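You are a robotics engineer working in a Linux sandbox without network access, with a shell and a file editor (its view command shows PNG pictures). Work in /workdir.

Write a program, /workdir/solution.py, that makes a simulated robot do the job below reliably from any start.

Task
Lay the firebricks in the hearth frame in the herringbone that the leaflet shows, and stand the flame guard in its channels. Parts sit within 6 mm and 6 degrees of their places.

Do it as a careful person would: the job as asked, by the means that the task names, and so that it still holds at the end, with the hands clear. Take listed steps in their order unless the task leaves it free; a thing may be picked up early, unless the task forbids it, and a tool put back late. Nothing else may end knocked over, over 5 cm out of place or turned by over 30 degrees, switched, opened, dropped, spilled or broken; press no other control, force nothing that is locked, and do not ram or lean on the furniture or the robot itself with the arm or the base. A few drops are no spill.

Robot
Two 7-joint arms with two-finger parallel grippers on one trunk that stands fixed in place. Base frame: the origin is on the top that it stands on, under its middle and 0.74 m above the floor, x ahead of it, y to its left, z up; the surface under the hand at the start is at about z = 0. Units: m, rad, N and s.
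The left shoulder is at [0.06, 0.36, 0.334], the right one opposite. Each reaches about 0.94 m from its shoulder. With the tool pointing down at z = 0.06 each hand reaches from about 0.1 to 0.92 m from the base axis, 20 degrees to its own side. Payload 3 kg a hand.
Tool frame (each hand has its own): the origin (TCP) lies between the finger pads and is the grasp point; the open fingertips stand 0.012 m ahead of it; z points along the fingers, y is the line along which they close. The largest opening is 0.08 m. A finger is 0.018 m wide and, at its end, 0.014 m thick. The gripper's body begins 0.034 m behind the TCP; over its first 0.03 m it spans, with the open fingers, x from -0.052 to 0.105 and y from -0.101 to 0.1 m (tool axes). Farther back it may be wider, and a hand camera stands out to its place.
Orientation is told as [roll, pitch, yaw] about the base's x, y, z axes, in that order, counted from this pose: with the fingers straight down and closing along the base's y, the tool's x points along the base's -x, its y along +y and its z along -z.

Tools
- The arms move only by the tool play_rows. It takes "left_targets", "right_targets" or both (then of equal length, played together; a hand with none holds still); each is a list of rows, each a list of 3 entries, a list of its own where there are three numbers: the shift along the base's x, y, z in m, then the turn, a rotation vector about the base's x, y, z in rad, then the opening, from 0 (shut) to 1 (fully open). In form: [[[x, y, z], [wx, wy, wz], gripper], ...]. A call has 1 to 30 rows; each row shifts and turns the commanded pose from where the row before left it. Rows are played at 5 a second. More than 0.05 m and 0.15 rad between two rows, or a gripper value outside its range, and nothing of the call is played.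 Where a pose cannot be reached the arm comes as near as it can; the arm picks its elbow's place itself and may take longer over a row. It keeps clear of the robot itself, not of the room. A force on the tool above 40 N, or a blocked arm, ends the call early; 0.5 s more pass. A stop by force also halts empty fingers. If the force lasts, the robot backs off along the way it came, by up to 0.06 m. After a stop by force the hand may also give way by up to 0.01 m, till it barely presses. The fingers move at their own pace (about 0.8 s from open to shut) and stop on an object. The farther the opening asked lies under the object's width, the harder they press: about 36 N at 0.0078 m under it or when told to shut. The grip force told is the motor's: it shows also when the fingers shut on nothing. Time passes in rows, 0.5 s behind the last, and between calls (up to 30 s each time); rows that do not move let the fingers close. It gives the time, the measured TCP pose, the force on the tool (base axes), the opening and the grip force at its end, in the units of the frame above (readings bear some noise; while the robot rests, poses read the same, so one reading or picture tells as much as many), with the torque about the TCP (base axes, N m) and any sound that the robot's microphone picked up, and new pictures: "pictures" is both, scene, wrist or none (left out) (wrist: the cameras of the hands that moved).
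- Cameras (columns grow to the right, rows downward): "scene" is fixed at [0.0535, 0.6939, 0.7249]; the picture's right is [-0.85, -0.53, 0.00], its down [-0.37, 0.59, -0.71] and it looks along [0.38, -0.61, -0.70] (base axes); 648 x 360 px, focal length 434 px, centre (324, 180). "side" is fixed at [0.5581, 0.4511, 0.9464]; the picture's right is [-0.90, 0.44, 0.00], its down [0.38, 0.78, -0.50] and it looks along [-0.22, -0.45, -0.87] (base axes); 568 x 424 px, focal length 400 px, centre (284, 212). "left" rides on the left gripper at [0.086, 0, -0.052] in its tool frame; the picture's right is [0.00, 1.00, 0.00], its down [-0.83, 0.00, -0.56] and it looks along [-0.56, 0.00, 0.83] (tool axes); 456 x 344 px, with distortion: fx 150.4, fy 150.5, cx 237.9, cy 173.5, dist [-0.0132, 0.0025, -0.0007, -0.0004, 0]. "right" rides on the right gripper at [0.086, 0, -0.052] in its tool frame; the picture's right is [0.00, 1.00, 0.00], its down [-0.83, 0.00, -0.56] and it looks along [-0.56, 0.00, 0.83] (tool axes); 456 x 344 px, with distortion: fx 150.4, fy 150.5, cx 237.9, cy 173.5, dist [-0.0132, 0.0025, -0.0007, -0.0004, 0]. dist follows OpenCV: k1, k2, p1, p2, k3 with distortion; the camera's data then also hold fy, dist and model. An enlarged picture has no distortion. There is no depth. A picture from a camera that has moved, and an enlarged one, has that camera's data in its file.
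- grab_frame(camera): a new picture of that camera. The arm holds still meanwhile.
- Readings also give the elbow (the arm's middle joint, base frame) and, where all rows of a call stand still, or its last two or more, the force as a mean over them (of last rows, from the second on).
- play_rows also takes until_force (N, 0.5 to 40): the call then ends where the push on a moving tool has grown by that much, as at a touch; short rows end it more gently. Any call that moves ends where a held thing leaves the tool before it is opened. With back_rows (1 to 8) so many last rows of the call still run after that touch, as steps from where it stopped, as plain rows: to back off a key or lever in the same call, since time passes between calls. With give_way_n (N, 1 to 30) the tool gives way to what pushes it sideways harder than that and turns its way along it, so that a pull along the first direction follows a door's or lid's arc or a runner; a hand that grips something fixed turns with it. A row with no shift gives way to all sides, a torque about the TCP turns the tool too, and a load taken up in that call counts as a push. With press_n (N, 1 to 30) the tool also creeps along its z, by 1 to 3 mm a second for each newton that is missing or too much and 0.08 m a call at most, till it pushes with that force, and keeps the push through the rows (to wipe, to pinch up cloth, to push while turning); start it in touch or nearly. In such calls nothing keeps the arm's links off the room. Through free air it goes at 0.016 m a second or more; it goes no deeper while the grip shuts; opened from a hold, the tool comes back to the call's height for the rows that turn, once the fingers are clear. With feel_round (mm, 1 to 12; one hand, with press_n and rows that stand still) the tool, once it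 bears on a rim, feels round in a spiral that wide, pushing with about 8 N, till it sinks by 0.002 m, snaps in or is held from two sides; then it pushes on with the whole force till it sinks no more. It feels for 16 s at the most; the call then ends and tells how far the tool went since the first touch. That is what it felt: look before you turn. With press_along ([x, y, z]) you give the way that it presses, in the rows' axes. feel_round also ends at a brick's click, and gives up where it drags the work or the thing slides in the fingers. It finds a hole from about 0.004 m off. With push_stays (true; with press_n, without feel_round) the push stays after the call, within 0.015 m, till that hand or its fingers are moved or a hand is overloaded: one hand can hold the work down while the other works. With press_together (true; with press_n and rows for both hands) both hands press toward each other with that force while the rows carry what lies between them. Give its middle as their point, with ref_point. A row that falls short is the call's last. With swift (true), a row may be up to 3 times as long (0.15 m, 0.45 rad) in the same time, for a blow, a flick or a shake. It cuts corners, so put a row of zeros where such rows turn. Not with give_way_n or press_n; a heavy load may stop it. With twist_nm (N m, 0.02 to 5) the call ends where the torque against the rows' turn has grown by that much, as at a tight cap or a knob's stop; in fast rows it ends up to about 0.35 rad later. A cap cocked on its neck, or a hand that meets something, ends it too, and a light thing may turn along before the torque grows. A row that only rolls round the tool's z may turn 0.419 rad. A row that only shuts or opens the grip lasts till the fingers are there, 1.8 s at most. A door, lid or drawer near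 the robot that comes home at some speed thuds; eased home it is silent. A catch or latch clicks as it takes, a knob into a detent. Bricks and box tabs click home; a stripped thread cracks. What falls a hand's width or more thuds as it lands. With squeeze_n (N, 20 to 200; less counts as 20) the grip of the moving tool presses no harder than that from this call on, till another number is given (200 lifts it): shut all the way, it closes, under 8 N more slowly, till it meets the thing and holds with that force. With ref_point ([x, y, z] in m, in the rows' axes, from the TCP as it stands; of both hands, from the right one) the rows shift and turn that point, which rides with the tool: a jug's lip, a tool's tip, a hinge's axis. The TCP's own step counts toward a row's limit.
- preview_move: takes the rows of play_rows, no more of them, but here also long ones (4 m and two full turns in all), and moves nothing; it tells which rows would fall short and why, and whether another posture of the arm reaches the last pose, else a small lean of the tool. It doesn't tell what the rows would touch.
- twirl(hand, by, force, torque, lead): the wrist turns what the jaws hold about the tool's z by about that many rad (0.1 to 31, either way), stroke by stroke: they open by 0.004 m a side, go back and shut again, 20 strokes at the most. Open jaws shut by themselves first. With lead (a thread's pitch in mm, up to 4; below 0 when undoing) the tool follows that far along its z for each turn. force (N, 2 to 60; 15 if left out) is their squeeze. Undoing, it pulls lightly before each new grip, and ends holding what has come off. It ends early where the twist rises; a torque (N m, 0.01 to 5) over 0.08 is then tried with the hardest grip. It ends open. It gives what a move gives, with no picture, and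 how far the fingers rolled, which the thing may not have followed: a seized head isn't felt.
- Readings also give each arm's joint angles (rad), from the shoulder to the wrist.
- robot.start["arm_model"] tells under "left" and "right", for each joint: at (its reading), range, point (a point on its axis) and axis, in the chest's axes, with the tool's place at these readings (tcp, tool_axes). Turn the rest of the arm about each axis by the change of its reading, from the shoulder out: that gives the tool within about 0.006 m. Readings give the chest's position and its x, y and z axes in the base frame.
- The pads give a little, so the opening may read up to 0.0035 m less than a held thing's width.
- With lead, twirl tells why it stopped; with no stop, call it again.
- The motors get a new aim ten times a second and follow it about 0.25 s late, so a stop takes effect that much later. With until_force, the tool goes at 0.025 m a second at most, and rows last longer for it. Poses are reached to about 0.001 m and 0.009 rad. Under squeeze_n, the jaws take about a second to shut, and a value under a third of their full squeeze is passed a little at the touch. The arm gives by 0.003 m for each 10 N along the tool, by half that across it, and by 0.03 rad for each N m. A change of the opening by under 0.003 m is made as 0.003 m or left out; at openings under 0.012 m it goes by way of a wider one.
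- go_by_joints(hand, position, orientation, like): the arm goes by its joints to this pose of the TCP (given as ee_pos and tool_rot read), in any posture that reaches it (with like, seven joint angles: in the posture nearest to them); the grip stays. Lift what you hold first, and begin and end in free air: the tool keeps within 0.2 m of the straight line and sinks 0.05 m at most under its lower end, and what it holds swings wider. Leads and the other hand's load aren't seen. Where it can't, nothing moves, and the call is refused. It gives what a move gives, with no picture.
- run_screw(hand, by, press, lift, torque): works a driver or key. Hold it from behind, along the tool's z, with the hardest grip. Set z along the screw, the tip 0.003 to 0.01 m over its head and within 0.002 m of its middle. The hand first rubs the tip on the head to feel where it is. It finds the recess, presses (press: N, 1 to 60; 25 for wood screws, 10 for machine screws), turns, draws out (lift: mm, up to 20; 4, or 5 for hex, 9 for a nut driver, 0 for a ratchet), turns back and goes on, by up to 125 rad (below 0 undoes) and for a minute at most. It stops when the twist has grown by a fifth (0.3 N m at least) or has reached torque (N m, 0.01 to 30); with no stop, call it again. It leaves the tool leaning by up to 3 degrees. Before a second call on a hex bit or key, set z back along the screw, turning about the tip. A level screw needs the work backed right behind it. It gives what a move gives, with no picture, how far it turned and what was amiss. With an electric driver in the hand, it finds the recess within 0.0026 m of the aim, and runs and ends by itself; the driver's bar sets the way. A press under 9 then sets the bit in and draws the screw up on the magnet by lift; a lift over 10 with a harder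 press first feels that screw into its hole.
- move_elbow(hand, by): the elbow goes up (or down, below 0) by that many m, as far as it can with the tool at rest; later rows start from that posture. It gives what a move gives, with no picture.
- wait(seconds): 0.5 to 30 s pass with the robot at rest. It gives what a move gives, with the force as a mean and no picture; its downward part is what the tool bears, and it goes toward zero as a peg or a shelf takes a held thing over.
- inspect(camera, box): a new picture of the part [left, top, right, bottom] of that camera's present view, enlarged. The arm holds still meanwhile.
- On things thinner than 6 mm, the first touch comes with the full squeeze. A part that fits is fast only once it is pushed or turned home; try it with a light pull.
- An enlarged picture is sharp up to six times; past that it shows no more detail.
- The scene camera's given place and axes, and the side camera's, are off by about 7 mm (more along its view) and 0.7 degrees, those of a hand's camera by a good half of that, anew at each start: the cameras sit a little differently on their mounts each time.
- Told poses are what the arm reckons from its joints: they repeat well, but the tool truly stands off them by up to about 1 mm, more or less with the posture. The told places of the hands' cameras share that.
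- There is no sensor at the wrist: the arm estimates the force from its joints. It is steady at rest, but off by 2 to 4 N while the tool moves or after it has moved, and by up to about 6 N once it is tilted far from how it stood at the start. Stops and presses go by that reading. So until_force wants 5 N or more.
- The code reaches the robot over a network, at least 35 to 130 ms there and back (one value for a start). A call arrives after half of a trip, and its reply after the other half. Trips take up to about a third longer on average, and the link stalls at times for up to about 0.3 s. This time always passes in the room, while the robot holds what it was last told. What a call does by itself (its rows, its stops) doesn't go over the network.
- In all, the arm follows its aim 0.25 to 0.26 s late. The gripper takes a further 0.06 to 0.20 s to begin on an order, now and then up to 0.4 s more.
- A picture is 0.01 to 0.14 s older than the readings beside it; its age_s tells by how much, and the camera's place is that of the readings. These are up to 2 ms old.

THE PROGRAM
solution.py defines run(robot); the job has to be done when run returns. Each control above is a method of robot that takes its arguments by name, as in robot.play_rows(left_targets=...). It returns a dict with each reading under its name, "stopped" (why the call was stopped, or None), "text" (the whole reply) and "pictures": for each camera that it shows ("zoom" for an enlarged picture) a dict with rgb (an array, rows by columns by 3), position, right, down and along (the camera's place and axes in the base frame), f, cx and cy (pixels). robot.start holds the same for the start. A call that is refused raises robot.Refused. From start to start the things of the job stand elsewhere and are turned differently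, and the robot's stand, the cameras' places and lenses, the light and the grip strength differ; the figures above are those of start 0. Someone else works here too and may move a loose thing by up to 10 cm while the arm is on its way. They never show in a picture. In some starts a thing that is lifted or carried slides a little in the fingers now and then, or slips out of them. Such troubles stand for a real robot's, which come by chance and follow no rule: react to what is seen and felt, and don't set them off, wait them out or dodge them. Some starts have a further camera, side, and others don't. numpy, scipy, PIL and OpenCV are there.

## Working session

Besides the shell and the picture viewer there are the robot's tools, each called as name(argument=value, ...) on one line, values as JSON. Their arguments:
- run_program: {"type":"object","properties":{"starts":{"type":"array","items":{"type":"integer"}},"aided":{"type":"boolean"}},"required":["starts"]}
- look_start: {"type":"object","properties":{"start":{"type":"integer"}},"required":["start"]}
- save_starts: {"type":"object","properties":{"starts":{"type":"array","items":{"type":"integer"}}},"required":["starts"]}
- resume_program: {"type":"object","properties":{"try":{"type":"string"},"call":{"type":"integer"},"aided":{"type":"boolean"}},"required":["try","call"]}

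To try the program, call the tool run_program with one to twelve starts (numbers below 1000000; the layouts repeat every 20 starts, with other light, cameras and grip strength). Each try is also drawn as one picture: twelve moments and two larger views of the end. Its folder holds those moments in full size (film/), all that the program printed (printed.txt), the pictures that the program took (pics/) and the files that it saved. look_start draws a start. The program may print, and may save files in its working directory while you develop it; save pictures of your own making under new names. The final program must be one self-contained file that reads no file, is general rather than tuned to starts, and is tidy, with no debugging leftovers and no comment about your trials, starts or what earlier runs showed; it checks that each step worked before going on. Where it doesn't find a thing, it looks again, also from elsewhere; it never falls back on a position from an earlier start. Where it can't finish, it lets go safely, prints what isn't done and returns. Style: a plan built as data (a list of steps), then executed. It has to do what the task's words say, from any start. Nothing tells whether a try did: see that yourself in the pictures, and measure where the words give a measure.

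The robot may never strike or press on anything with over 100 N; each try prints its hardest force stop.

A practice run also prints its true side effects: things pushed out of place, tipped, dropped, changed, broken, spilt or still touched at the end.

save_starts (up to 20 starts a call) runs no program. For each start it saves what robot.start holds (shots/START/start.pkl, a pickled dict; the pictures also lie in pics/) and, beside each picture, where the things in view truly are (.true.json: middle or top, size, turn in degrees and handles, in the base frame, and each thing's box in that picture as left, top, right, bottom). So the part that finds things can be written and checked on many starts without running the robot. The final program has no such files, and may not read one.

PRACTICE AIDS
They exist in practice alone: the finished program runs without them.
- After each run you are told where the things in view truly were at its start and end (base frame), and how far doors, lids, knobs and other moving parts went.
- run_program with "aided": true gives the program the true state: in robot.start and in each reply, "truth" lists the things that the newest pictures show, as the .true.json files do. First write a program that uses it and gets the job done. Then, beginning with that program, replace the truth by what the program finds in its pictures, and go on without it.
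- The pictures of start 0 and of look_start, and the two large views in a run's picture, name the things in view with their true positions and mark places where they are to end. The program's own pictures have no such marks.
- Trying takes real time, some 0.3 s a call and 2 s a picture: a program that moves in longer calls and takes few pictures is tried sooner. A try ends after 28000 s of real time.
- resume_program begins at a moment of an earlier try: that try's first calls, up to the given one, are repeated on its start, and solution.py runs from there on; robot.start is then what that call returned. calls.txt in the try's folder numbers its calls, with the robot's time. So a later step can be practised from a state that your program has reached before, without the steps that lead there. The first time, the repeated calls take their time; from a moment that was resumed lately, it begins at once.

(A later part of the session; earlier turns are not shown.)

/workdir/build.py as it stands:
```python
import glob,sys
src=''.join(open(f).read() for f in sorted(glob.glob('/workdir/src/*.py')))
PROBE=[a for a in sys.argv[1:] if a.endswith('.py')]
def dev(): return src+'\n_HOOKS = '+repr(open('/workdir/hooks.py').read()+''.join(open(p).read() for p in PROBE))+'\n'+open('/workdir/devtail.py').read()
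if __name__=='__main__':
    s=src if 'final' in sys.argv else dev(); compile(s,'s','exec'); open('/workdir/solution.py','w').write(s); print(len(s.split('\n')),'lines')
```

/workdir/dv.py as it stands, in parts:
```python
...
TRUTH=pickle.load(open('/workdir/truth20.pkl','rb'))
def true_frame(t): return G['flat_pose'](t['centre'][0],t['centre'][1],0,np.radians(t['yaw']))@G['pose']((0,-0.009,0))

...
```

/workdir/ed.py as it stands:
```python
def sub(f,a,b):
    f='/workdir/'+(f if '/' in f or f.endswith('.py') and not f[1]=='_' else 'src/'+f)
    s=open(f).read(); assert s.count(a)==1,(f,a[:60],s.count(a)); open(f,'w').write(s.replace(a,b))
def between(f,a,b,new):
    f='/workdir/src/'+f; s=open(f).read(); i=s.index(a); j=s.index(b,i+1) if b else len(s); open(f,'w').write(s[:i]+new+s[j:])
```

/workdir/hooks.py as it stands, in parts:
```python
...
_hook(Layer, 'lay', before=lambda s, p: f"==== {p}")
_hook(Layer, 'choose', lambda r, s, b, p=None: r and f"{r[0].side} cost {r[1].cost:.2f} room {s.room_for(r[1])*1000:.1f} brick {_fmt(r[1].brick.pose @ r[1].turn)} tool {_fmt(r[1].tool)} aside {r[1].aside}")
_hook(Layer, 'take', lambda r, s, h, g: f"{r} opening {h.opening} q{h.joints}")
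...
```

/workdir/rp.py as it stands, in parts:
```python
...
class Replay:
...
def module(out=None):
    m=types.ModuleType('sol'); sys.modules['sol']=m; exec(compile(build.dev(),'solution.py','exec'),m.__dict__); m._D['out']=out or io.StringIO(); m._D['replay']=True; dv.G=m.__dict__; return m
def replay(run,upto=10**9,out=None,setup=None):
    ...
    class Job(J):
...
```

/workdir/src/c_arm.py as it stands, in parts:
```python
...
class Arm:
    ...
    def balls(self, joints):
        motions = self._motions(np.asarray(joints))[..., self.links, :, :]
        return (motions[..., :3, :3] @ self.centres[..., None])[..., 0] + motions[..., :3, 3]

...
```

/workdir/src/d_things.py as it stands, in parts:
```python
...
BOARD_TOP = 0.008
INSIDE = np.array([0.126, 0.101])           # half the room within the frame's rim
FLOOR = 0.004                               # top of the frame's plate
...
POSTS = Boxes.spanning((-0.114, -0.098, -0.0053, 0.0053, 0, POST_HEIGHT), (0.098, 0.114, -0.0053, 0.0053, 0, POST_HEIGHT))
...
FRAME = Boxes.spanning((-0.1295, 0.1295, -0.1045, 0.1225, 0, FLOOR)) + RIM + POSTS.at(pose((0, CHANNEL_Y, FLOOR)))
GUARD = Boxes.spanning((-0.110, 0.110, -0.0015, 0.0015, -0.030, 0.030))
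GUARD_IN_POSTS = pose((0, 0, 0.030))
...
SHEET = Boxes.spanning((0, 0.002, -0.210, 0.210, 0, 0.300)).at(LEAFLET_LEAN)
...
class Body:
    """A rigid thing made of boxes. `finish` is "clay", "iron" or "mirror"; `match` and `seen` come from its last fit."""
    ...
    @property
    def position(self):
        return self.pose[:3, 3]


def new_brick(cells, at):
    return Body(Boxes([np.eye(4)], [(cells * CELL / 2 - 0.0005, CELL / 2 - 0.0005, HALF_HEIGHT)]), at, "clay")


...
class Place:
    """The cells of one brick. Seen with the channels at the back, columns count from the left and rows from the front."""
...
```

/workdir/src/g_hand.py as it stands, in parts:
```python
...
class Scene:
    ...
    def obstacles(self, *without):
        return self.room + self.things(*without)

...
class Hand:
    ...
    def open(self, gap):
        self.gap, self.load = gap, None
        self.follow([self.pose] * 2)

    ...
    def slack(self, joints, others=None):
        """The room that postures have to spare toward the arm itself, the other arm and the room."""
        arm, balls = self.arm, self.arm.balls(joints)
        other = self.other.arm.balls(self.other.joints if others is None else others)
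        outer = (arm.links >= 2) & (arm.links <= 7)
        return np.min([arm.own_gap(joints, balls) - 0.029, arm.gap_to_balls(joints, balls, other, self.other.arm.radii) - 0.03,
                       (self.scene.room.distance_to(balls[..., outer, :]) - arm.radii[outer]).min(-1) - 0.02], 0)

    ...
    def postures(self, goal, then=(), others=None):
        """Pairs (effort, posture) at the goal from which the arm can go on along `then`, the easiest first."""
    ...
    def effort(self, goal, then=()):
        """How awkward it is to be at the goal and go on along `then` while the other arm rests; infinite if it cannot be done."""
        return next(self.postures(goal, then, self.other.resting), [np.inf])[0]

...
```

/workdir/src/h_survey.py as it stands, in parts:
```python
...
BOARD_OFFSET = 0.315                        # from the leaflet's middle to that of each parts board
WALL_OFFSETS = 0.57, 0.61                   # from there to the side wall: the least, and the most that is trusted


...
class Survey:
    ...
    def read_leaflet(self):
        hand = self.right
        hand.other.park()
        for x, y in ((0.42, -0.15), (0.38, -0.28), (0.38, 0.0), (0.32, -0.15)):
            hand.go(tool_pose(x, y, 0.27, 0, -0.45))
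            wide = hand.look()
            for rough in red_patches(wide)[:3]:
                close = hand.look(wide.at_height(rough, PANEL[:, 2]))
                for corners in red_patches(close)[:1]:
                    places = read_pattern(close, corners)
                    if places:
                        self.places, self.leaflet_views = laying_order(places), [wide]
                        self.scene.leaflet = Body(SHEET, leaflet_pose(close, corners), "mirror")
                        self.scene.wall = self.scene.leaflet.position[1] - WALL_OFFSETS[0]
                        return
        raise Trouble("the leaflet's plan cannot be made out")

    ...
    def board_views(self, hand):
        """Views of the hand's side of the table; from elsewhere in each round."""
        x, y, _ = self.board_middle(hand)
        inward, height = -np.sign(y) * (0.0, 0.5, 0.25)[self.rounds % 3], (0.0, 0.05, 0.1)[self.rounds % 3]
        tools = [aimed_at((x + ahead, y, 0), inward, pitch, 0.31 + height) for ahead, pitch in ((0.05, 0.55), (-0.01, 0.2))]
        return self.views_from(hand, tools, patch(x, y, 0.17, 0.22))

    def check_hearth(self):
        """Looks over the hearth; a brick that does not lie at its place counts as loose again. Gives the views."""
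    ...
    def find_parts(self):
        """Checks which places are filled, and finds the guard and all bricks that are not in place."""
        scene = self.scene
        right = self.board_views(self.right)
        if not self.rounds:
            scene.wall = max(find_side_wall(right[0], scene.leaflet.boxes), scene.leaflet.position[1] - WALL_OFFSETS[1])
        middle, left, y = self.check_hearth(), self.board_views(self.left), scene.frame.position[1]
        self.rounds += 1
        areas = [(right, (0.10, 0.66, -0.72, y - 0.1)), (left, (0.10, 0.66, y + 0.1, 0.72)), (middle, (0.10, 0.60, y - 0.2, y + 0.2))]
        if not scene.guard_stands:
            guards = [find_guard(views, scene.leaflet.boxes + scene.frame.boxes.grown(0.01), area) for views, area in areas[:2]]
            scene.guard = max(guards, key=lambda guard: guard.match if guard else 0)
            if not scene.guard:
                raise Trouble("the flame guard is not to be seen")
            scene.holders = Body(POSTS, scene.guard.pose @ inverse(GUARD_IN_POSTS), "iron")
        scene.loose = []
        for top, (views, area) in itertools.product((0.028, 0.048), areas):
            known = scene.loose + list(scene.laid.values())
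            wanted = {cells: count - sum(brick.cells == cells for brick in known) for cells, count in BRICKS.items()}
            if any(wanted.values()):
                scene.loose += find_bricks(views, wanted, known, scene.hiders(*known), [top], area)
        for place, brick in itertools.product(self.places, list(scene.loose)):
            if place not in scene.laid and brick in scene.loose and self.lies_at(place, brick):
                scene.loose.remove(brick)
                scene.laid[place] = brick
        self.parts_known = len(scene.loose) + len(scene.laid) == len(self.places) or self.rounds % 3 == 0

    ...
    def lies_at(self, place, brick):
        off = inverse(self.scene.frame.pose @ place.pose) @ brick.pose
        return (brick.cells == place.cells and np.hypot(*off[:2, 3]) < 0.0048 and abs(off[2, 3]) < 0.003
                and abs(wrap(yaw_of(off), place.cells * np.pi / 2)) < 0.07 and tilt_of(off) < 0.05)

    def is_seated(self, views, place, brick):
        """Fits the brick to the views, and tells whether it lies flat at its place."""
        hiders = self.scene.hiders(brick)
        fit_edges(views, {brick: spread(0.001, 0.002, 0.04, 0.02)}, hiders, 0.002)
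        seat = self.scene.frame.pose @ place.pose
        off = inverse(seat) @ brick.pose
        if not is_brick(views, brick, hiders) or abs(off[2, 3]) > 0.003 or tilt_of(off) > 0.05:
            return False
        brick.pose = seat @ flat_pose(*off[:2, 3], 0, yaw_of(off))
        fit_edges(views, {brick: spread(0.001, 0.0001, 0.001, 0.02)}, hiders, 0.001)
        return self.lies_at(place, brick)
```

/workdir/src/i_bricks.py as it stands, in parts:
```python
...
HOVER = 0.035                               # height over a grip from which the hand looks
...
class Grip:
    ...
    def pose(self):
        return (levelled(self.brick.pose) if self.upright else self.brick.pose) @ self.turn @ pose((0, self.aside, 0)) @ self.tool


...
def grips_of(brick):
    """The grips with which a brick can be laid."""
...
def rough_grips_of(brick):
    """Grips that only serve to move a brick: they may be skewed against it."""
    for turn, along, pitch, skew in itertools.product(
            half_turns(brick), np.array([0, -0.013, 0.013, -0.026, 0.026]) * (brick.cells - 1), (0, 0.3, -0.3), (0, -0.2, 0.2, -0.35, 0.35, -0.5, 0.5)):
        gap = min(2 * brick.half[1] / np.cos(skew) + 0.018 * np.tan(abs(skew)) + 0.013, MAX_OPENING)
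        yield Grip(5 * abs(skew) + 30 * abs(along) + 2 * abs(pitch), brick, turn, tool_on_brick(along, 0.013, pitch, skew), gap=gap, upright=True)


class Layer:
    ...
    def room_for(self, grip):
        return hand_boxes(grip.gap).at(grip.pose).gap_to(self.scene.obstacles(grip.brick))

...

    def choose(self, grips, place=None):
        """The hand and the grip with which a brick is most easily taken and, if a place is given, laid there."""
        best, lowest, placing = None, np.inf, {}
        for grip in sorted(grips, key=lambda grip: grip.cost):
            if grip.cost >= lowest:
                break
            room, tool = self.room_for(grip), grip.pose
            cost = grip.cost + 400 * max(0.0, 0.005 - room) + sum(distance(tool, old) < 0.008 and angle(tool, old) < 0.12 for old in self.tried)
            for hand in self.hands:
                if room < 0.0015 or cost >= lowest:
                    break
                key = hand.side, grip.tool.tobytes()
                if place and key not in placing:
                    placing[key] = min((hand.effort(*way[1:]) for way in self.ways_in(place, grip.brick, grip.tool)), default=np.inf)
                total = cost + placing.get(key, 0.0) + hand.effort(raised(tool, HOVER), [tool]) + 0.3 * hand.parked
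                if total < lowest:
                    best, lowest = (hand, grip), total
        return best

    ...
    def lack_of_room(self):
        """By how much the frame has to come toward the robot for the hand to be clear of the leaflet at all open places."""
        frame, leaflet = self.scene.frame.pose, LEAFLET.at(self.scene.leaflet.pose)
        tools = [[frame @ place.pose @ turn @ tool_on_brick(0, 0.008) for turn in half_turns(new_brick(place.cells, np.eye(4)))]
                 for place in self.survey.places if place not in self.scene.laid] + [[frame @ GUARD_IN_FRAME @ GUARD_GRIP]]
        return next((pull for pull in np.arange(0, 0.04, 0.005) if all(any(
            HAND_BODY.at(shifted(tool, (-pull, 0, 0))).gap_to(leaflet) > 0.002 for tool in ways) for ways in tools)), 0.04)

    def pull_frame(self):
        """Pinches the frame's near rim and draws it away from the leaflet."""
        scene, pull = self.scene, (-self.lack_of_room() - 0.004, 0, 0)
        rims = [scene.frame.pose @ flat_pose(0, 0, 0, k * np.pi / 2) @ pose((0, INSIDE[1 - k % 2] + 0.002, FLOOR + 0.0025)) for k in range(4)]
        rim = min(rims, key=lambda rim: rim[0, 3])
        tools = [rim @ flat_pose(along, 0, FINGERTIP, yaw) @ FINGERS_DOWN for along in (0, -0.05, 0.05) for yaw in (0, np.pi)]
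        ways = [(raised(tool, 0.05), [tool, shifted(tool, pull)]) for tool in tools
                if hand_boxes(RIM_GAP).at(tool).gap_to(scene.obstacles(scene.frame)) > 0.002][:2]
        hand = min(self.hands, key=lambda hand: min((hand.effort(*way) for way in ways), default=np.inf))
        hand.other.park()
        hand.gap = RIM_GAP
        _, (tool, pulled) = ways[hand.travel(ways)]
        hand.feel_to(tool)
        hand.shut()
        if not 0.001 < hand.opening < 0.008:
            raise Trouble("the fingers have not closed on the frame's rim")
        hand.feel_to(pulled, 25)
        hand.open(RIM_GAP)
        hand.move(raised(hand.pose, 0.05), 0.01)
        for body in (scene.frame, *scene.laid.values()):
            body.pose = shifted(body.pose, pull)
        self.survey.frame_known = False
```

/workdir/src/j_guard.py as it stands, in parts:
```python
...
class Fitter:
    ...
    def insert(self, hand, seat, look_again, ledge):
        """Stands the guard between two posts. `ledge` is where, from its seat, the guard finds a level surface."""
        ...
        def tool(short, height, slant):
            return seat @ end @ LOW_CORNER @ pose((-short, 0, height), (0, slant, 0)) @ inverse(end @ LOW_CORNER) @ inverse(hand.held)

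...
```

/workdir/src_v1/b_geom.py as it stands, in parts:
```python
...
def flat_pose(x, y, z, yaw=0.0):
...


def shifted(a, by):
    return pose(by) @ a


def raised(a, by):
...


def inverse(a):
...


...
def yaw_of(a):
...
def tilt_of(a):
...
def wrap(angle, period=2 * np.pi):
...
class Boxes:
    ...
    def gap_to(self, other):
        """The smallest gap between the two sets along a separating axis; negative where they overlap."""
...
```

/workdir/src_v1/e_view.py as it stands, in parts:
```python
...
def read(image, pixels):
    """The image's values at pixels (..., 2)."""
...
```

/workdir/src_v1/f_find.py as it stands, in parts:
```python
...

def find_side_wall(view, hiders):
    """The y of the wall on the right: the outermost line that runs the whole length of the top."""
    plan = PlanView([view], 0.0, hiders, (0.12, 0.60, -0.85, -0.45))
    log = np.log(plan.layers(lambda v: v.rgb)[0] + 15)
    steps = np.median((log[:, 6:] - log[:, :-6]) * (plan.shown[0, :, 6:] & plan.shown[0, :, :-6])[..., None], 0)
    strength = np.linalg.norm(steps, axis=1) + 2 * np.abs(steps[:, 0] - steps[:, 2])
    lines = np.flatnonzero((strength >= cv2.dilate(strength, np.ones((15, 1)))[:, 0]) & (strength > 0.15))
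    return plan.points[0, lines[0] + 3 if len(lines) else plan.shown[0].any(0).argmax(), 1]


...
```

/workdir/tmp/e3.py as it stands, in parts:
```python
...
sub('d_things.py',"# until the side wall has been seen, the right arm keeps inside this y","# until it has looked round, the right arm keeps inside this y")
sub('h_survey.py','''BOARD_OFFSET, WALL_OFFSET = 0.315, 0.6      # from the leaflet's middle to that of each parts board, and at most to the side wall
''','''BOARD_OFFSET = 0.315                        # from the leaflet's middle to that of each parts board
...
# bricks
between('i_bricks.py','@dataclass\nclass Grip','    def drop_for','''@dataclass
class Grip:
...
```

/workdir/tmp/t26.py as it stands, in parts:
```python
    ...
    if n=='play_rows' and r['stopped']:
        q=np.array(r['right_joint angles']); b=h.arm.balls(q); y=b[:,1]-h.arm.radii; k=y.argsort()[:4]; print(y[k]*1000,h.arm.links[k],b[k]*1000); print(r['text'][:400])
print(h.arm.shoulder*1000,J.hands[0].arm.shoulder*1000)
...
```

run_program(starts=[14,0,1,9], aided=true)

```text
start 14: the program ran to its end; ended at 285 s after 242 calls; force stops 0; side effects: none; picture: runs/015_start14/film.png
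truly, at the start (base frame, m): hearth frame middle [0.396, -0.047, 0.015], turned 178.0 degrees; long firebrick middle [0.345, -0.431, 0.019], turned -90.0 degrees; square firebrick middle [0.436, -0.362, 0.019], turned 105.0 degrees; long firebrick middle [0.345, -0.299, 0.019], turned -90.0 degrees; square firebrick middle [0.444, -0.485, 0.019], turned -174.0 degrees; long firebrick middle [0.207, -0.498, 0.017], turned -62.0 degrees; long firebrick middle [0.209, -0.254, 0.018], turned 89.0 degrees; long firebrick middle [0.338, 0.185, 0.019], turned 116.0 degrees; long firebrick middle [0.312, 0.377, 0.019], turned -6.0 degrees; long firebrick middle [0.211, 0.148, 0.019], turned -81.0 degrees; square firebrick middle [0.49, 0.4, 0.015], turned -146.0 degrees; square firebrick middle [0.502, 0.284, 0.019], turned -60.0 degrees; long firebrick middle [0.212, 0.286, 0.019], turned -150.0 degrees; flame guard middle [0.51, -0.365, 0.038], turned -90.0 degrees; firebrick hearth leaflet middle [0.641, -0.05, 0.133], turned -90.0 degrees; parts board middle [0.375, -0.365, 0.017], turned -90.0 degrees
truly, at the end (base frame, m): hearth frame middle [0.396, -0.047, 0.015], turned 178.0 degrees; long firebrick middle [0.345, -0.431, 0.019], turned -90.0 degrees; square firebrick middle [0.436, -0.362, 0.019], turned 105.0 degrees; long firebrick middle [0.345, -0.299, 0.019], turned -90.0 degrees; square firebrick middle [0.444, -0.485, 0.019], turned -174.0 degrees; long firebrick middle [0.207, -0.498, 0.017], turned -62.0 degrees; long firebrick middle [0.209, -0.254, 0.018], turned 89.0 degrees; long firebrick middle [0.338, 0.185, 0.019], turned 116.0 degrees; long firebrick middle [0.312, 0.377, 0.019], turned -6.0 degrees; long firebrick middle [0.211, 0.148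, 0.019], turned -81.0 degrees; square firebrick middle [0.49, 0.4, 0.015], turned -146.0 degrees; square firebrick middle [0.502, 0.284, 0.019], turned -60.0 degrees; long firebrick middle [0.212, 0.286, 0.019], turned -150.0 degrees; flame guard middle [0.51, -0.365, 0.038], turned -90.0 degrees; parts board middle [0.375, -0.365, 0.017], turned -90.0 degrees
make room for the hand: the left arm finds no way
make room for the hand: the left arm finds no way
make room for the hand: the left arm finds no way
make room for the hand: the left arm finds no way
make room for the hand: the left arm finds no way
make room for the hand: the left arm finds no way
Not done: make room for the hand, lay brick 1, lay brick 2, lay brick 3, lay brick 4, lay brick 5, lay brick 6, lay brick 7, lay brick 8, lay brick 9, lay brick 10, lay brick 11, lay brick 12, stand the guard, check the hearth

start 0: the program ran to its end; ended at 675 s after 569 calls; force stops 0; side effects: none; picture: runs/015_start0/film.png
truly, at the start (base frame, m): hearth frame middle [0.294, -0.054, 0.015], turned -101.0 degrees; long firebrick middle [0.346, -0.499, 0.018], turned 86.0 degrees; square firebrick middle [0.442, -0.398, 0.019], turned 72.0 degrees; long firebrick middle [0.329, -0.293, 0.019], turned -93.0 degrees; square firebrick middle [0.447, -0.285, 0.019], turned -30.0 degrees; long firebrick middle [0.226, -0.442, 0.019], turned 28.0 degrees; long firebrick middle [0.224, -0.29, 0.019], turned -18.0 degrees; long firebrick middle [0.32, 0.371, 0.019], turned 82.0 degrees; long firebrick middle [0.497, 0.264, 0.019], turned -173.0 degrees; long firebrick middle [0.232, 0.217, 0.019], turned -93.0 degrees; square firebrick middle [0.368, 0.25, 0.019], turned -135.0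 degrees; square firebrick middle [0.437, 0.373, 0.019], turned -152.0 degrees; long firebrick middle [0.236, 0.32, 0.019], turned -91.0 degrees; flame guard middle [0.49, -0.368, 0.038], turned -93.0 degrees; firebrick hearth leaflet middle [0.646, -0.067, 0.133], turned -91.0 degrees; parts board middle [0.351, 0.277, 0.004], turned -93.0 degrees
truly, at the end (base frame, m): hearth frame middle [0.294, -0.054, 0.015], turned -101.0 degrees; long firebrick middle [0.343, -0.013, 0.015], turned -11.0 degrees; square firebrick middle [0.377, 0.033, 0.015], turned 80.0 degrees; long firebrick middle [0.226, -0.092, 0.015], turned -11.0 degrees; square firebrick middle [0.212, -0.038, 0.015], turned -11.0 degrees; long firebrick middle [0.305, -0.08, 0.015], turned 79.0 degrees; long firebrick middle [0.265, -0.15, 0.015], turned -11.0 degrees; long firebrick middle [0.302, 0.046, 0.015], turned -11.0 degrees; long firebrick middle [0.225, 0.036, 0.015], turned 79.0 degrees; long firebrick middle [0.265, -0.023, 0.015], turned -101.0 degrees; square firebrick middle [0.358, -0.066, 0.015], turned 169.0 degrees; square firebrick middle [0.192, -0.136, 0.015], turned 169.0 degrees; long firebrick middle [0.344, -0.14, 0.015], turned 79.0 degrees; flame guard middle [0.398, -0.073, 0.034], turned -100.0 degrees; parts board middle [0.356, -0.361, 0.017], turned -93.0 degrees
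stand the guard: the guard is not where it was
The hearth is finished.

start 1: the program ran to its end; ended at 736 s after 612 calls; force stops 0; side effects: none; picture: runs/015_start1/film.png
truly, at the start (base frame, m): hearth frame middle [0.388, -0.033, 0.015], turned 87.0 degrees; long firebrick middle [0.387, -0.5, 0.018], turned 13.0 degrees; square firebrick middle [0.403, -0.403, 0.019], turned 35.0 degrees; long firebrick middle [0.339, -0.273, 0.019], turned -177.0 degrees; square firebrick middle [0.442, -0.317, 0.019], turned -36.0 degrees; long firebrick middle [0.203, -0.462, 0.018], turned -48.0 degrees; long firebrick middle [0.207, -0.272, 0.018], turned 40.0 degrees; long firebrick middle [0.469, 0.278, 0.019], turned -92.0 degrees; long firebrick middle [0.319, 0.349, 0.019], turned -99.0 degrees; long firebrick middle [0.218, 0.194, 0.019], turned -67.0 degrees; square firebrick middle [0.321, 0.204, 0.019], turned -158.0 degrees; square firebrick middle [0.452, 0.398, 0.018], turned -155.0 degrees; long firebrick middle [0.235, 0.362, 0.019], turned -99.0 degrees; flame guard middle [0.51, -0.365, 0.038], turned -90.0 degrees; parts board middle [0.375, -0.365, 0.017], turned -90.0 degrees; firebrick hearth leaflet middle [0.647, -0.048, 0.133], turned -90.0 degrees
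truly, at the end (base frame, m): hearth frame middle [0.388, -0.033, 0.015], turned 87.0 degrees; long firebrick middle [0.393, -0.133, 0.015], turned 177.0 degrees; square firebrick middle [0.321, -0.029, 0.015], turned 87.0 degrees; long firebrick middle [0.448, 0.014, 0.015], turned 177.0 degrees; square firebrick middle [0.471, -0.038, 0.015], turned -3.0 degrees; long firebrick middle [0.372, -0.005, 0.015], turned 87.0 degrees; long firebrick middle [0.344, -0.08, 0.015], turned -4.0 degrees; long firebrick middle [0.469, -0.112, 0.015], turned 87.0 degrees; long firebrick middle [0.42, -0.059, 0.015], turned 87.0 degrees; long firebrick middle [0.403, 0.067, 0.015], turned 177.0 degrees; square firebrick middle [0.478, 0.063, 0.015], turned 176.0 degrees; square firebrick middle [0.318, -0.128, 0.015], turned 87.0 degrees; long firebrick middle [0.326, 0.046, 0.015], turned -93.0 degrees; flame guard middle [0.282, -0.026, 0.034], turned -93.0 degrees; parts board middle [0.375, -0.365, 0.017], turned -90.0 degrees
lay brick 9: the right hand was stopped in row 3 (right hand): the arm was blocked (forearm on something outside); the commanded pose is now the measured one
The hearth is finished.

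start 9: the program ran to its end; ended at 765 s after 582 calls; force stops 0; side effects: none; picture: runs/015_start9/film.png
truly, at the start (base frame, m): hearth frame middle [0.349, 0.064, 0.015], turned -17.0 degrees; long firebrick middle [0.232, -0.391, 0.019], turned -14.0 degrees; square firebrick middle [0.434, -0.351, 0.019], turned 9.0 degrees; long firebrick middle [0.368, -0.225, 0.019], turned 33.0 degrees; square firebrick middle [0.342, -0.352, 0.019], turned -58.0 degrees; long firebrick middle [0.223, -0.308, 0.019], turned 0.0 degrees; long firebrick middle [0.203, -0.16, 0.018], turned -5.0 degrees; long firebrick middle [0.345, 0.299, 0.019], turned -90.0 degrees; long firebrick middle [0.345, 0.431, 0.019], turned -90.0 degrees; long firebrick middle [0.207, 0.282, 0.018], turned -126.0 degrees; square firebrick middle [0.21, 0.402, 0.018], turned -40.0 degrees; square firebrick middle [0.529, 0.399, 0.019], turned 156.0 degrees; long firebrick middle [0.434, 0.506, 0.018], turned -113.0 degrees; flame guard middle [0.51, -0.265, 0.038], turned -90.0 degrees; firebrick hearth leaflet middle [0.641, 0.05, 0.133], turned -90.0 degrees; parts board middle [0.375, 0.365, 0.004], turned -90.0 degrees
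truly, at the end (base frame, m): hearth frame middle [0.349, 0.064, 0.015], turned -17.0 degrees; long firebrick middle [0.25, 0.082, 0.015], turned -107.0 degrees; square firebrick middle [0.42, -0.046, 0.015], turned -17.0 degrees; long firebrick middle [0.252, 0.004, 0.015], turned -16.0 degrees; square firebrick middle [0.368, 0.127, 0.015], turned -17.0 degrees; long firebrick middle [0.314, 0.038, 0.015], turned -17.0 degrees; long firebrick middle [0.313, 0.117, 0.015], turned 73.0 degrees; long firebrick middle [0.442, 0.025, 0.015], turned -107.0 degrees; long firebrick middle [0.378, 0.071, 0.015], turned 163.0 degrees; long firebrick middle [0.439, 0.105, 0.015], turned -17.0 degrees; square firebrick middle [0.273, 0.156, 0.015], turned -17.0 degrees; square firebrick middle [0.324, -0.016, 0.015], turned 73.0 degrees; long firebrick middle [0.379, -0.007, 0.015], turned 73.0 degrees; flame guard middle [0.379, 0.165, 0.034], turned -17.0 degrees; parts board middle [0.375, 0.365, 0.004], turned -90.0 degrees
lay brick 9: the left arm finds no way
The hearth is finished.
```

```bash
cd /workdir; python st.py 015; grep -n -B8 -A3 "forearm on" runs/015_start1/out.txt | head -14 | cut -c1-200;  grep -A12 "free_one" runs/015_start9/out.txt | grep -v "^    " | cut -c1-220 | head -30; grep "measure_guard" runs/015_start0/out.txt; grep "find_parts" runs/015_start0/out.txt | cut -c1-150
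```

```text
== runs/015_start0 [569] sw
   [370] free_one 
   [389] put_aside (311.6,-413.2,69.8 y-78.6 t17.4) 14s
   [485] measure_guard TROUBLE the guard is not where it was
   [506] is_seated False off(-1.4,-1.5,0.2 y179.8 t3.1) 2(265.3,-152.2,15.7 y169.1 t3.4) m0.99/177 err[ 0.3 -2.2  0.7] 0.1/3.4 0s
== runs/015_start1 [612] sw
   [329] REFUSED go_by_joints it found no way there; nothing moved
   [329] swing False right -> [ 0.2  0.3  0.5  2.6 -0.   0.2 -0.7] off 2.624 3s
   [331] STOP play_rows stopped in row 3 (right hand): the arm was blocked (forearm on something outside); the commanded pose is now the measured one
   [331] swing TROUBLE the right hand was stopped in row 3 (right hand): the arm was blocked (forearm on something outside); the commanded pose is now the measured one
   [342] put_aside (373.0,-302.7,73.4 y-0.0 t11.2) 18s
   [435] free_one 
   [463] put_aside (341.2,298.3,68.4 y69.9 t17.5) 18s
== runs/015_start9 [582] sw
   [301] REFUSED go_by_joints it found no way there; nothing moved
   [301] swing False left -> [ 0.9 -0.5 -1.5  3.  -1.1  0.5 -1.1] off 0.675 6s
   [302] REFUSED go_by_joints it found no way there; nothing moved
   [302] swing False left -> [ 0.9 -0.6 -1.5  2.9 -1.3  0.6 -1. ] off 0.749 0s
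   [307] REFUSED go_by_joints it found no way there; nothing moved
   [307] swing False left -> [-2.3  0.5  1.7  3.  -1.1  0.5 -1.1] off 0.540 11s
   [310] REFUSED go_by_joints it found no way there; nothing moved
   [310] swing False left -> [-1.8  0.2  1.3  3.  -1.   0.2 -1.1] off 0.451 15s
   [311] REFUSED go_by_joints it found no way there; nothing moved
   [311] swing False left -> [-1.9  0.3  1.3  2.9 -1.2  0.3 -1. ] off 0.605 0s
   [313] REFUSED go_by_joints it found no way there; nothing moved
   [313] swing False left -> [-2.   0.5  1.4  2.9 -1.3  0.5 -0.9] off 0.656 2s
   [316] REFUSED go_by_joints it found no way there; nothing moved
   [316] swing False left -> [ 0.7 -0.9 -1.3  3.  -1.1  0.9 -1.1] off 0.842 4s
   [318] REFUSED go_by_joints it found no way there; nothing moved
   [318] swing False left -> [ 0.8 -1.1 -1.4  2.9 -1.3  1.1 -1. ] off 0.487 2s
   [322] REFUSED go_by_joints it found no way there; nothing moved
   [322] swing False left -> [-2.4  0.9  1.9  3.  -1.1  0.9 -1.1] off 1.034 9s
   [322] take TROUBLE the left arm finds no way
   [418] free_one 
   [436] put_aside (371.4,-249.7,68.0 y-118.4 t17.5) 14s
== runs/015_start14 [242] sw
   [61] pull_frame 0.025
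   [61] pull_frame TROUBLE the left arm finds no way
   [91] pull_frame 0.025
   [91] pull_frame TROUBLE the left arm finds no way
   [121] pull_frame 0.025
   [121] pull_frame TROUBLE the left arm finds no way
   [151] pull_frame 0.025
   [151] pull_frame TROUBLE the left arm finds no way
   [181] pull_frame 0.025
   [181] pull_frame TROUBLE the left arm finds no way
   [211] pull_frame 0.025
   [211] pull_frame TROUBLE the left arm finds no way
110-[306] lay ==== the long brick at column 3, row 3
111-[306] choose right cost 0.66 room 7.3 brick (202.1,-460.8,17.5 y131.6 t7.4) tool (-2.4,0.0,14.8 y180.0 t11.5) aside 0 9s
112-[311] swing True left -> [-0.1 -0.7  0.1  2.4  0.   1.4 -0. ] off 0.005 10s
113-[315] swing True right -> [ 0.1  0.1 -1.1  2.9 -2.6 -0.4 -0.6] off 0.028 5s
114-[324] take True opening 0.0483 q[-0.2  0.2 -0.8  2.9 -2.3 -0.3 -1. ] 23s
115-[326] check_hold tool-in-brick (-3.1,0.7,15.1 y180.0 t11.3) 2(203.4,-460.3,52.5 y131.8 t7.3) m1.00/341 err[-0.6  0.7 -0.5] -0.2/-0.7 0s
116-[329] REFUSED go_by_joints it found no way there; nothing moved
117-[329] swing False right -> [ 0.2  0.3  0.5  2.6 -0.   0.2 -0.7] off 2.624 3s
118:[331] STOP play_rows stopped in row 3 (right hand): the arm was blocked (forearm on something outside); the commanded pose is now the measured one
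119:[331] swing TROUBLE the right hand was stopped in row 3 (right hand): the arm was blocked (forearm on something outside); the commanded pose is now the measured one
120:[331] bring TROUBLE the right hand was stopped in row 3 (right hand): the arm was blocked (forearm on something outside); the commanded pose is now the measured one
121:[331] lay TROUBLE the right hand was stopped in row 3 (right hand): the arm was blocked (forearm on something outside); the commanded pose is now the measured one
122-[337] swing True right -> [ 0.  -0.1  0.2  2.9  0.1  0.5 -3. ] off 0.042 9s
123-[340] STOP play_rows stopped in row 21 (right hand): the force on the tool changed by as much as was asked; the commanded pose now lies on the row's line, as far along as the tool got
[418] free_one 
[418] choose right cost 3.49 room 5.8 brick (208.3,282.5,18.4 y53.3 t6.1) tool (16.1,-1.7,9.5 y151.4 t17.2) aside 0.0 6s
[422] swing True left -> [-0.1 -0.7  0.1  2.4  0.   1.4 -0. ] off 0.002 11s
[431] take True opening 0.0493 q[ 0.8  1.   0.6  1.5 -0.3  1.   1. ] 21s
[434] STOP play_rows stopped in row 20 (right hand): the force on the tool changed by as much as was asked; the commanded pose now lies on the row's line, as far along as the tool got
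[434] touch True short [ 0.5 -0.6 11.7] F[-0.4, 0.5, -1.8] 2(369.8,-265.9,18.9 y90.2 t0.3) m1.00/211 err[ 5.8  0.1 -0.1] 28.2/0.3 4s
[436] put_aside (371.4,-249.7,68.0 y-118.4 t17.5) 14s
[452] follow_hearth (345.6,54.9,-0.4 y-16.8 t0.0) m1.00/249 err[-0.8 -0.5 -0.4] 0.2/0.0 0s
[452] is_seated True off(-0.6,-1.3,0.0 y-179.8 t0.0) 2(251.2,3.7,14.7 y163.4 t0.0) m1.00/140 err[-0.8 -0.3 -0.3] -0.6/0.0 0s
[452] is_seated True off(-0.7,-0.6,-0.0 y-90.4 t0.0) 1(323.0,-17.3,14.6 y-107.2 t0.0) m1.00/111 err[-1.  -1.3 -0.4] -0.2/0.0 0s
[452] is_seated True off(-0.7,-0.0,-0.0 y-179.9 t0.0) 2(378.8,-8.2,14.6 y-106.7 t0.0) m0.99/191 err[-0.2 -1.2 -0.4] 0.3/0.0 0s
[452] is_seated True off(0.5,-1.5,0.0 y-0.2 t0.0) 1(419.7,-47.4,14.6 y-17.1 t0.0) m1.00/82 err[-0.3 -1.4 -0.4] -0.1/0.0 0s
[452] is_seated True off(-1.7,-1.1,0.0 y-0.2 t0.0) 2(441.9,24.0,14.5 y73.0 t0.0) m1.00/184 err[-0.1 -1.  -0.5] -0.0/0.0 0s
[485] measure_guard TROUBLE the guard is not where it was
[521] measure_guard (490.9,-368.8,38.0 y86.8 t0.3) m0.92/274 err[ 0.9 -0.8 -0. ] -0.2/0.3 holders 0.97 9s
[61] find_parts laid 0 loose 12 wall -0.678 guard (490.0,-372.0,38.0 y87.7 t0.0) m0.96/0 err[ 0. -4.  0.] 0.7/0.0
[419] find_parts laid 10 loose 2 wall -0.678 guard (490.0,-370.0,38.0 y86.8 t0.0) m1.26/0 err[ 0. -2.  0.] -0.2/0.0
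[515] find_parts laid 12 loose 0 wall -0.678 guard (490.0,-370.0,38.0 y86.8 t0.0) m1.21/0 err[ 0. -2.  0.] -0.2/0.0
```

```bash
cd /workdir && cat > tmp/t33.py <<'E'
import sys; sys.path.insert(0,'.')
from rp import *
m,J=replay('runs/015_start1',326); R=Replay('runs/015_start1'); h=J.hands[1]
np.set_printoptions(precision=2)
print('wall',J.scene.wall)
for k in range(311,338):
    n,a,r=R.log[k]
    if n=='inspect': continue
    if isinstance(r,str): print(k,n,'REFUSED',np.array(a['like']),np.array(a['position']), 'slack',h.slack(np.array(a['like']))); continue
    if 'right_joint angles' not in r: print(k,n,r['text'][:100].replace('\n',' ')); continue
    q=np.array(r['right_joint angles']); B=h.arm.balls(q)
    print(k,n,q,np.array(r['right_ee_pos']),'elbow',np.array(r['right_elbow']),'ymin %.3f zmin %.3f'%((B[:,1]-h.arm.radii).min(),(B[:,2]-h.arm.radii)[(h.arm.links>1)&(h.arm.links<8)].min()),'slack %.3f'%h.slack(q), np.array(a['like']) if 'like' in a else '')
E
python tmp/t33.py
```

```text
wall -0.6569572104663783
311 go_by_joints [-0.03 -0.67 -0.02  2.42 -0.42  1.2   0.05] [ 0.44 -0.45  0.47] elbow [-0.07 -0.36  0.63] ymin -0.531 zmin 0.332 slack 0.141 [-0.03 -0.67 -0.03  2.41 -0.42  1.21  0.05]
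312 go_by_joints [-0.   -0.65 -0.09  2.42 -0.87  0.98  0.13] [ 0.49 -0.5   0.52] elbow [-0.06 -0.37  0.64] ymin -0.550 zmin 0.333 slack 0.126 [ 0.02 -0.64 -0.11  2.42 -0.88  0.99  0.13]
313 go_by_joints [ 0.04 -0.26 -0.56  2.63 -1.78  0.29 -0.21] [ 0.49 -0.56  0.26] elbow [ 0.05 -0.4   0.66] ymin -0.633 zmin 0.296 slack 0.050 [ 0.07 -0.26 -0.59  2.64 -1.76  0.3  -0.23]
314 go_by_joints [ 0.1   0.12 -1.04  2.85 -2.64 -0.39 -0.59] [ 0.2  -0.46  0.1 ] elbow [ 0.15 -0.42  0.64] ymin -0.637 zmin 0.166 slack 0.000 [ 0.12  0.12 -1.06  2.85 -2.64 -0.4  -0.59]
315 preview_move every row is in reach
316 play_rows [-0.17  0.23 -0.84  2.89 -2.33 -0.33 -0.99] [ 0.2  -0.46  0.07] elbow [ 0.17 -0.44  0.63] ymin -0.635 zmin 0.136 slack 0.002 
319 preview_move every row is in reach
320 play_rows [-0.45  0.25 -0.65  2.94 -2.1  -0.25 -1.3 ] [ 0.2  -0.46  0.05] elbow [ 0.17 -0.47  0.62] ymin -0.625 zmin 0.118 slack -0.004 
321 play_rows [-0.84  0.27 -0.31  2.98 -1.87 -0.14 -1.59] [ 0.2  -0.46  0.03] elbow [ 0.15 -0.5   0.62] ymin -0.629 zmin 0.101 slack 0.002 
322 play_rows [-0.84  0.27 -0.3   2.98 -1.87 -0.14 -1.59] [ 0.2  -0.46  0.03] elbow [ 0.15 -0.5   0.62] ymin -0.629 zmin 0.101 slack 0.002 
323 play_rows [-0.2   0.23 -0.82  2.89 -2.33 -0.33 -1.  ] [ 0.2  -0.46  0.07] elbow [ 0.17 -0.44  0.63] ymin -0.635 zmin 0.136 slack 0.002 
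326 preview_move every row is in reach
327 play_rows [ 0.1   0.12 -1.03  2.85 -2.64 -0.4  -0.58] [ 0.2  -0.46  0.1 ] elbow [ 0.15 -0.42  0.64] ymin -0.636 zmin 0.166 slack 0.001 
328 go_by_joints REFUSED [ 0.18 -0.01 -0.42  2.65 -2.01 -0.15 -0.3 ] [ 0.46 -0.35  0.16] slack 0.08231570821235289
329 preview_move every row is in reach
330 play_rows [ 0.16  0.08 -1.07  2.85 -2.73 -0.41 -0.46] [ 0.2  -0.46  0.1 ] elbow [ 0.14 -0.42  0.65] ymin -0.640 zmin 0.173 slack -0.003 
331 play_rows [ 0.17  0.07 -1.07  2.85 -2.74 -0.41 -0.45] [ 0.2  -0.46  0.1 ] elbow [ 0.13 -0.42  0.65] ymin -0.640 zmin 0.174 slack -0.003 
332 preview_move right hand would fall short: row 2, 3 (row 2: joint 5 at its end (1 is at the shoulder); short by 0.
333 go_by_joints [ 0.13  0.05 -0.75  2.83 -2.11 -0.18 -0.99] [ 0.34 -0.43  0.1 ] elbow [ 0.14 -0.4   0.65] ymin -0.579 zmin 0.165 slack 0.026 [ 0.13  0.04 -0.76  2.85 -2.03 -0.17 -1.09]
334 go_by_joints [ 0.19  0.01 -0.55  2.85 -1.35  0.06 -1.72] [ 0.41 -0.42  0.1 ] elbow [ 0.14 -0.39  0.65] ymin -0.518 zmin 0.170 slack 0.038 [ 0.09  0.01 -0.46  2.85 -1.33  0.06 -1.74]
335 go_by_joints [ 0.33 -0.02 -0.42  2.85 -0.63  0.3  -2.38] [ 0.42 -0.38  0.1 ] elbow [ 0.14 -0.37  0.65] ymin -0.504 zmin 0.172 slack 0.063 [ 0.06 -0.02 -0.15  2.85 -0.62  0.3  -2.39]
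336 go_by_joints [ 0.06 -0.05  0.12  2.85  0.08  0.54 -3.03] [ 0.37 -0.3   0.1 ] elbow [ 0.13 -0.35  0.65] ymin -0.492 zmin 0.166 slack 0.096 [ 0.02 -0.05  0.16  2.85  0.08  0.54 -3.04]
337 preview_move every row is in reach
```

```bash
cd /workdir && cat > tmp/e4.py <<'E'
import sys; sys.path.insert(0,'.')
from ed import *
sub('h_survey.py','''WALL_OFFSETS = 0.57, 0.61                   # from there to the side wall: the least, and the most that is trusted
''','''WALL_OFFSET = 0.57                          # the room that the right arm has between there and the side wall
''')
sub('h_survey.py','WALL_OFFSETS[0]','WALL_OFFSET')
sub('h_survey.py','''        right = self.board_views(self.right)
        if not self.rounds:
            scene.wall = max(find_side_wall(right[0], scene.leaflet.boxes), scene.leaflet.position[1] - WALL_OFFSETS[1])
        middle, left, y = self.check_hearth(), self.board_views(self.left), scene.frame.position[1]
        self.rounds += 1
''','''        right, middle, left = self.board_views(self.right), self.check_hearth(), self.board_views(self.left)
        self.rounds += 1
        y = scene.frame.position[1]
''')
between('f_find.py','def find_side_wall','LOOSE = ','')
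sub('h_survey.py','''abs(off[2, 3]) > 0.003 or tilt_of(off) > 0.05:''','''abs(off[2, 3]) > 0.0035 or tilt_of(off) > 0.08:''')
sub('h_survey.py','''abs(off[2, 3]) < 0.003
''','''abs(off[2, 3]) < 0.0035
''')
sub('h_survey.py','''< 0.07 and tilt_of(off) < 0.05)''','''< 0.07 and tilt_of(off) < 0.08)''')
sub('i_bricks.py','''pose((0, INSIDE[1 - k % 2] + 0.002, FLOOR + 0.0025))''','''pose((0, INSIDE[1 - k % 2] + 0.002, BOARD_TOP + 0.001))''')
sub('i_bricks.py','''.gap_to(scene.obstacles(scene.frame)) > 0.002][:2]''','''.gap_to(scene.obstacles(scene.frame)) > 0][:2]''')
sub('i_bricks.py','''(0, 0.3, -0.3), (0, -0.2''','''(0, 0.3, -0.3, 0.55, 0.8), (0, -0.2''')
sub('i_bricks.py','''    def choose(self, grips, place=None):''','''    def choose(self, grips, place=None, limit=np.inf):''')
sub('i_bricks.py','''                total = cost + placing.get(key, 0.0) + hand.effort(raised(tool, HOVER), [tool]) + 0.3 * hand.parked
                if total < lowest:
''','''                effort = hand.effort(raised(tool, HOVER), [tool])
                total = cost + placing.get(key, 0.0) + effort + 0.3 * hand.parked
                if total < lowest and effort < limit:
''')
E
python tmp/e4.py; cat > tmp/t34.py <<'E'
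import sys,time; sys.path.insert(0,'.')
from rp import *
from dv import TRUTH,true_frame
m=module(); M=m.__dict__; globals().update({k:v for k,v in M.items() if not k.startswith('_')})
R=Replay('runs/015_start9'); LIM=float(sys.argv[1])
PL=[Place(*map(int,p)) for p in '0021 2011 3012 4011 4112 1121 0112 1212 2221 2311 3321 0311'.split()]
for s in map(int,sys.argv[2:]):
    J=Job(R); sc=J.scene; L=J.layer; J.survey.places=PL; t0=time.time()
    for h in J.hands: h.readings[h.side+'_joint angles']=h.resting
    TR={t['name']:t for t in TRUTH[s]}; t=TR.get('firebrick hearth leaflet'); lx,ly=t['centre'][:2] if t else (0.641,-0.05)
    sc.leaflet=Body(SHEET,flat_pose(lx-0.096,ly,0),'mirror'); sc.wall=ly-WALL_OFFSET
    sc.frame=Body(FRAME,true_frame(TR['hearth frame']),'iron'); g=TR['flame guard']
    sc.guard=Body(GUARD,flat_pose(*g['centre'],np.radians(g['yaw'])),'mirror'); sc.holders=Body(POSTS,sc.guard.pose@inverse(GUARD_IN_POSTS),'iron')
    sc.loose=[new_brick(2 if t['name'][0]=='l' else 1,flat_pose(*t['centre'],np.radians(t['yaw']))) for t in TRUTH[s] if t['name'].endswith('firebrick')]
    pull=L.lack_of_room(); out=[f'pull {pull}']; sc.frame.pose=shifted(sc.frame.pose,(-pull-0.004*(pull>0),0,0))
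    for pl in PL:
        B=[b for b in sc.loose if b.cells==pl.cells]
        c=L.choose([g for b in B for g in grips_of(b)],pl,LIM); rough=not c
        if not c: c=L.choose([g for b in B for g in rough_grips_of(b)],None,LIM)
        if not c: out.append(f'FAIL{[b.position[:2].round(3).tolist() for b in B]}'); b=B[0]
        else:
            h,g=c; b=g.brick; e,q=next(h.postures(raised(g.pose,HOVER),[g.pose],h.other.resting))
            if rough or e>1.0: out.append(f"{'R' if rough else ''}{h.side[0]}{b.position[:2].round(2).tolist()} e{e:.1f} c{g.cost:.1f} sl{h.slack(q)*1000:.0f} sk{wrap(yaw_of(g.tool),np.pi):.2f} p{tilt_of(g.tool):.2f}")
        sc.loose.remove(b); b.pose=sc.frame.pose@pl.pose; sc.laid[pl]=b
    print(s,f'{time.time()-t0:.0f}s',' | '.join(out),flush=True)
E
(python tmp/t34.py 1.4 0 1 2 3 4 5 6 7 8 9 > tmp/o1.txt 2>&1 &  python tmp/t34.py 1.4 10 11 12 13 14 15 16 17 18 19 > tmp/o2.txt 2>&1; wait); cat tmp/o1.txt tmp/o2.txt
```

```text
Traceback (most recent call last):
  File "/workdir/tmp/t34.py", line 18, in <module>
    c=L.choose([g for b in B for g in grips_of(b)],pl,LIM); rough=not c
  File "solution.py", line 1848, in g
    t = min(T, key=lambda t: np.linalg.norm(p - t['centre']))
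                          ^^^^^^^^^^^^^^^^^
TypeError: <lambda>() takes from 3 to 4 positional arguments but 5 were given
Traceback (most recent call last):
  File "/workdir/tmp/t34.py", line 18, in <module>
    c=L.choose([g for b in B for g in grips_of(b)],pl,LIM); rough=not c
  File "solution.py", line 1848, in g
    t = min(T, key=lambda t: np.linalg.norm(p - t['centre']))
                          ^^^^^^^^^^^^^^^^^
TypeError: <lambda>() takes from 3 to 4 positional arguments but 5 were given
```

```bash
cd /workdir && sed -i 's/lambda r, s, b, p=None: r and/lambda r, s, *a, **k: r and/' hooks.py; export OMP_NUM_THREADS=1 OPENBLAS_NUM_THREADS=1; (python tmp/t34.py 1.4 0 1 2 3 4 5 6 7 8 9 > tmp/o1.txt 2>&1 &  python tmp/t34.py 1.4 10 11 12 13 14 15 16 17 18 19 > tmp/o2.txt 2>&1; wait); cat tmp/o1.txt tmp/o2.txt
```

```text
0 34s pull 0.0 | Rr[0.24, 0.32] e0.4 c2.4 sl2 sk0.20 p0.30
1 34s pull 0.0 | Rr[0.2, -0.46] e1.4 c2.1 sl7 sk0.20 p0.55 | Rl[0.24, 0.36] e1.0 c3.0 sl8 sk-0.20 p0.80
2 23s pull 0.0
3 32s pull 0.0
4 31s pull 0.0
5 27s pull 0.0 | Rr[0.21, -0.45] e1.2 c2.5 sl10 sk0.20 p0.55
6 43s pull 0.0 | r[0.32, -0.49] e1.2 c0.0 sl20 sk0.00 p0.00 | Rl[0.24, -0.33] e0.6 c2.7 sl0 sk0.35 p0.30 | Rl[0.24, -0.5] e1.3 c2.5 sl2 sk-0.20 p0.55
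7 37s pull 0.0 | Rr[0.22, -0.47] e1.3 c1.5 sl22 sk0.00 p0.55
8 42s pull 0.0 | Rr[0.22, -0.44] e0.6 c1.9 sl7 sk0.00 p0.55 | Rr[0.23, 0.36] e0.8 c2.4 sl1 sk-0.35 p0.30
9 45s pull 0.0 | Rr[0.21, 0.28] e0.6 c3.5 sl1 sk-0.50 p0.30 | Rr[0.21, 0.4] e0.8 c2.4 sl3 sk0.35 p0.30
10 42s pull 0.0 | Rl[0.2, -0.23] e0.3 c2.7 sl3 sk0.35 p0.30 | Rr[0.23, -0.5] e1.4 c2.0 sl16 sk-0.20 p0.30
11 37s pull 0.0 | r[0.28, -0.49] e1.0 c0.8 sl34 sk0.00 p0.40
12 25s pull 0.0 | r[0.23, -0.55] e1.3 c0.4 sl43 sk0.00 p0.20
13 42s pull 0.0
14 34s pull 0.025 | FAIL[[0.207, -0.498]]
15 33s pull 0.0 | r[0.23, 0.32] e1.0 c0.0 sl8 sk0.00 p0.00
16 34s pull 0.0 | Rr[0.21, 0.31] e0.4 c2.9 sl1 sk-0.35 p0.55
17 33s pull 0.0 | FAIL[[0.21, -0.473]] | Rr[0.21, 0.4] e0.8 c1.6 sl6 sk-0.20 p0.30
18 36s pull 0.0 | r[0.23, -0.43] e1.3 c1.4 sl17 sk0.00 p0.40
19 19s pull 0.0 | r[0.21, 0.34] e1.1 c0.4 sl1 sk0.00 p0.20
```

```bash
cd /workdir && export OMP_NUM_THREADS=1 OPENBLAS_NUM_THREADS=1; (python tmp/t34.py 1.8 14 17 > tmp/o1.txt 2>&1 &  python tmp/t34.py 99 14 17 > tmp/o2.txt 2>&1; wait); cat tmp/o1.txt tmp/o2.txt; cat > tmp/t35.py <<'E'
import sys; sys.argv=['',1.4]
exec(open('tmp/t34.py').read())
J=Job(R); sc=J.scene; L=J.layer; sc.leaflet=Body(SHEET,flat_pose(0.545,-0.05,0),'mirror'); sc.wall=-0.62
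for h in J.hands: h.readings[h.side+'_joint angles']=h.resting
np.set_printoptions(precision=2)
print(J.hands[1].arm.low,J.hands[1].arm.high)
for xy,yaw in (((0.207,-0.498),-62),((0.21,-0.473),[t['yaw'] for t in TRUTH[17] if abs(t['centre'][1]+0.473)<0.001][0]),((0.203,-0.462),-48)):
    b=new_brick(2,flat_pose(*xy,0.018,np.radians(yaw))); res=[]
    for g in rough_grips_of(b):
        if L.room_for(g)<0.0015: continue
        for h in J.hands:
            f=next(h.postures(raised(g.pose,HOVER),[g.pose],h.other.resting),None)
            if f: res.append((f[0],h.side,g.cost,wrap(yaw_of(g.tool),np.pi),tilt_of(g.tool),g.tool[0,3],f[1],h.slack(f[1])))
    print(xy,yaw)
    for r in sorted(res,key=lambda r:r[0])[:4]+sorted(res,key=lambda r:r[0]+r[2])[:3]: print('  ',*[round(x,3) if isinstance(x,float) else x for x in r])
E
python tmp/t35.py
```

```text
14 36s pull 0.025 | Rr[0.21, -0.5] e1.5 c4.4 sl1 sk0.50 p0.55
17 33s pull 0.0 | FAIL[[0.21, -0.473]] | Rr[0.21, 0.4] e0.8 c1.6 sl6 sk-0.20 p0.30
14 34s pull 0.025 | r[0.21, -0.5] e1.9 c0.0 sl16 sk0.00 p0.00
17 26s pull 0.0 | r[0.21, -0.47] e1.9 c0.3 sl14 sk0.00 p0.00 | l[0.21, 0.4] e2.0 c0.4 sl14 sk0.00 p0.20Traceback (most recent call last):
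  File "/workdir/tmp/t35.py", line 2, in <module>
    exec(open('tmp/t34.py').read())
    ~~~~^^^^^^^^^^^^^^^^^^^^^^^^^^^
  File "<string>", line 2, in <module>
  File "/workdir/rp.py", line 4, in <module>
    import build,dv
  File "/workdir/build.py", line 3, in <module>
    PROBE=[a for a in sys.argv[1:] if a.endswith('.py')]
                                      ^^^^^^^^^^
AttributeError: 'float' object has no attribute 'endswith'
```

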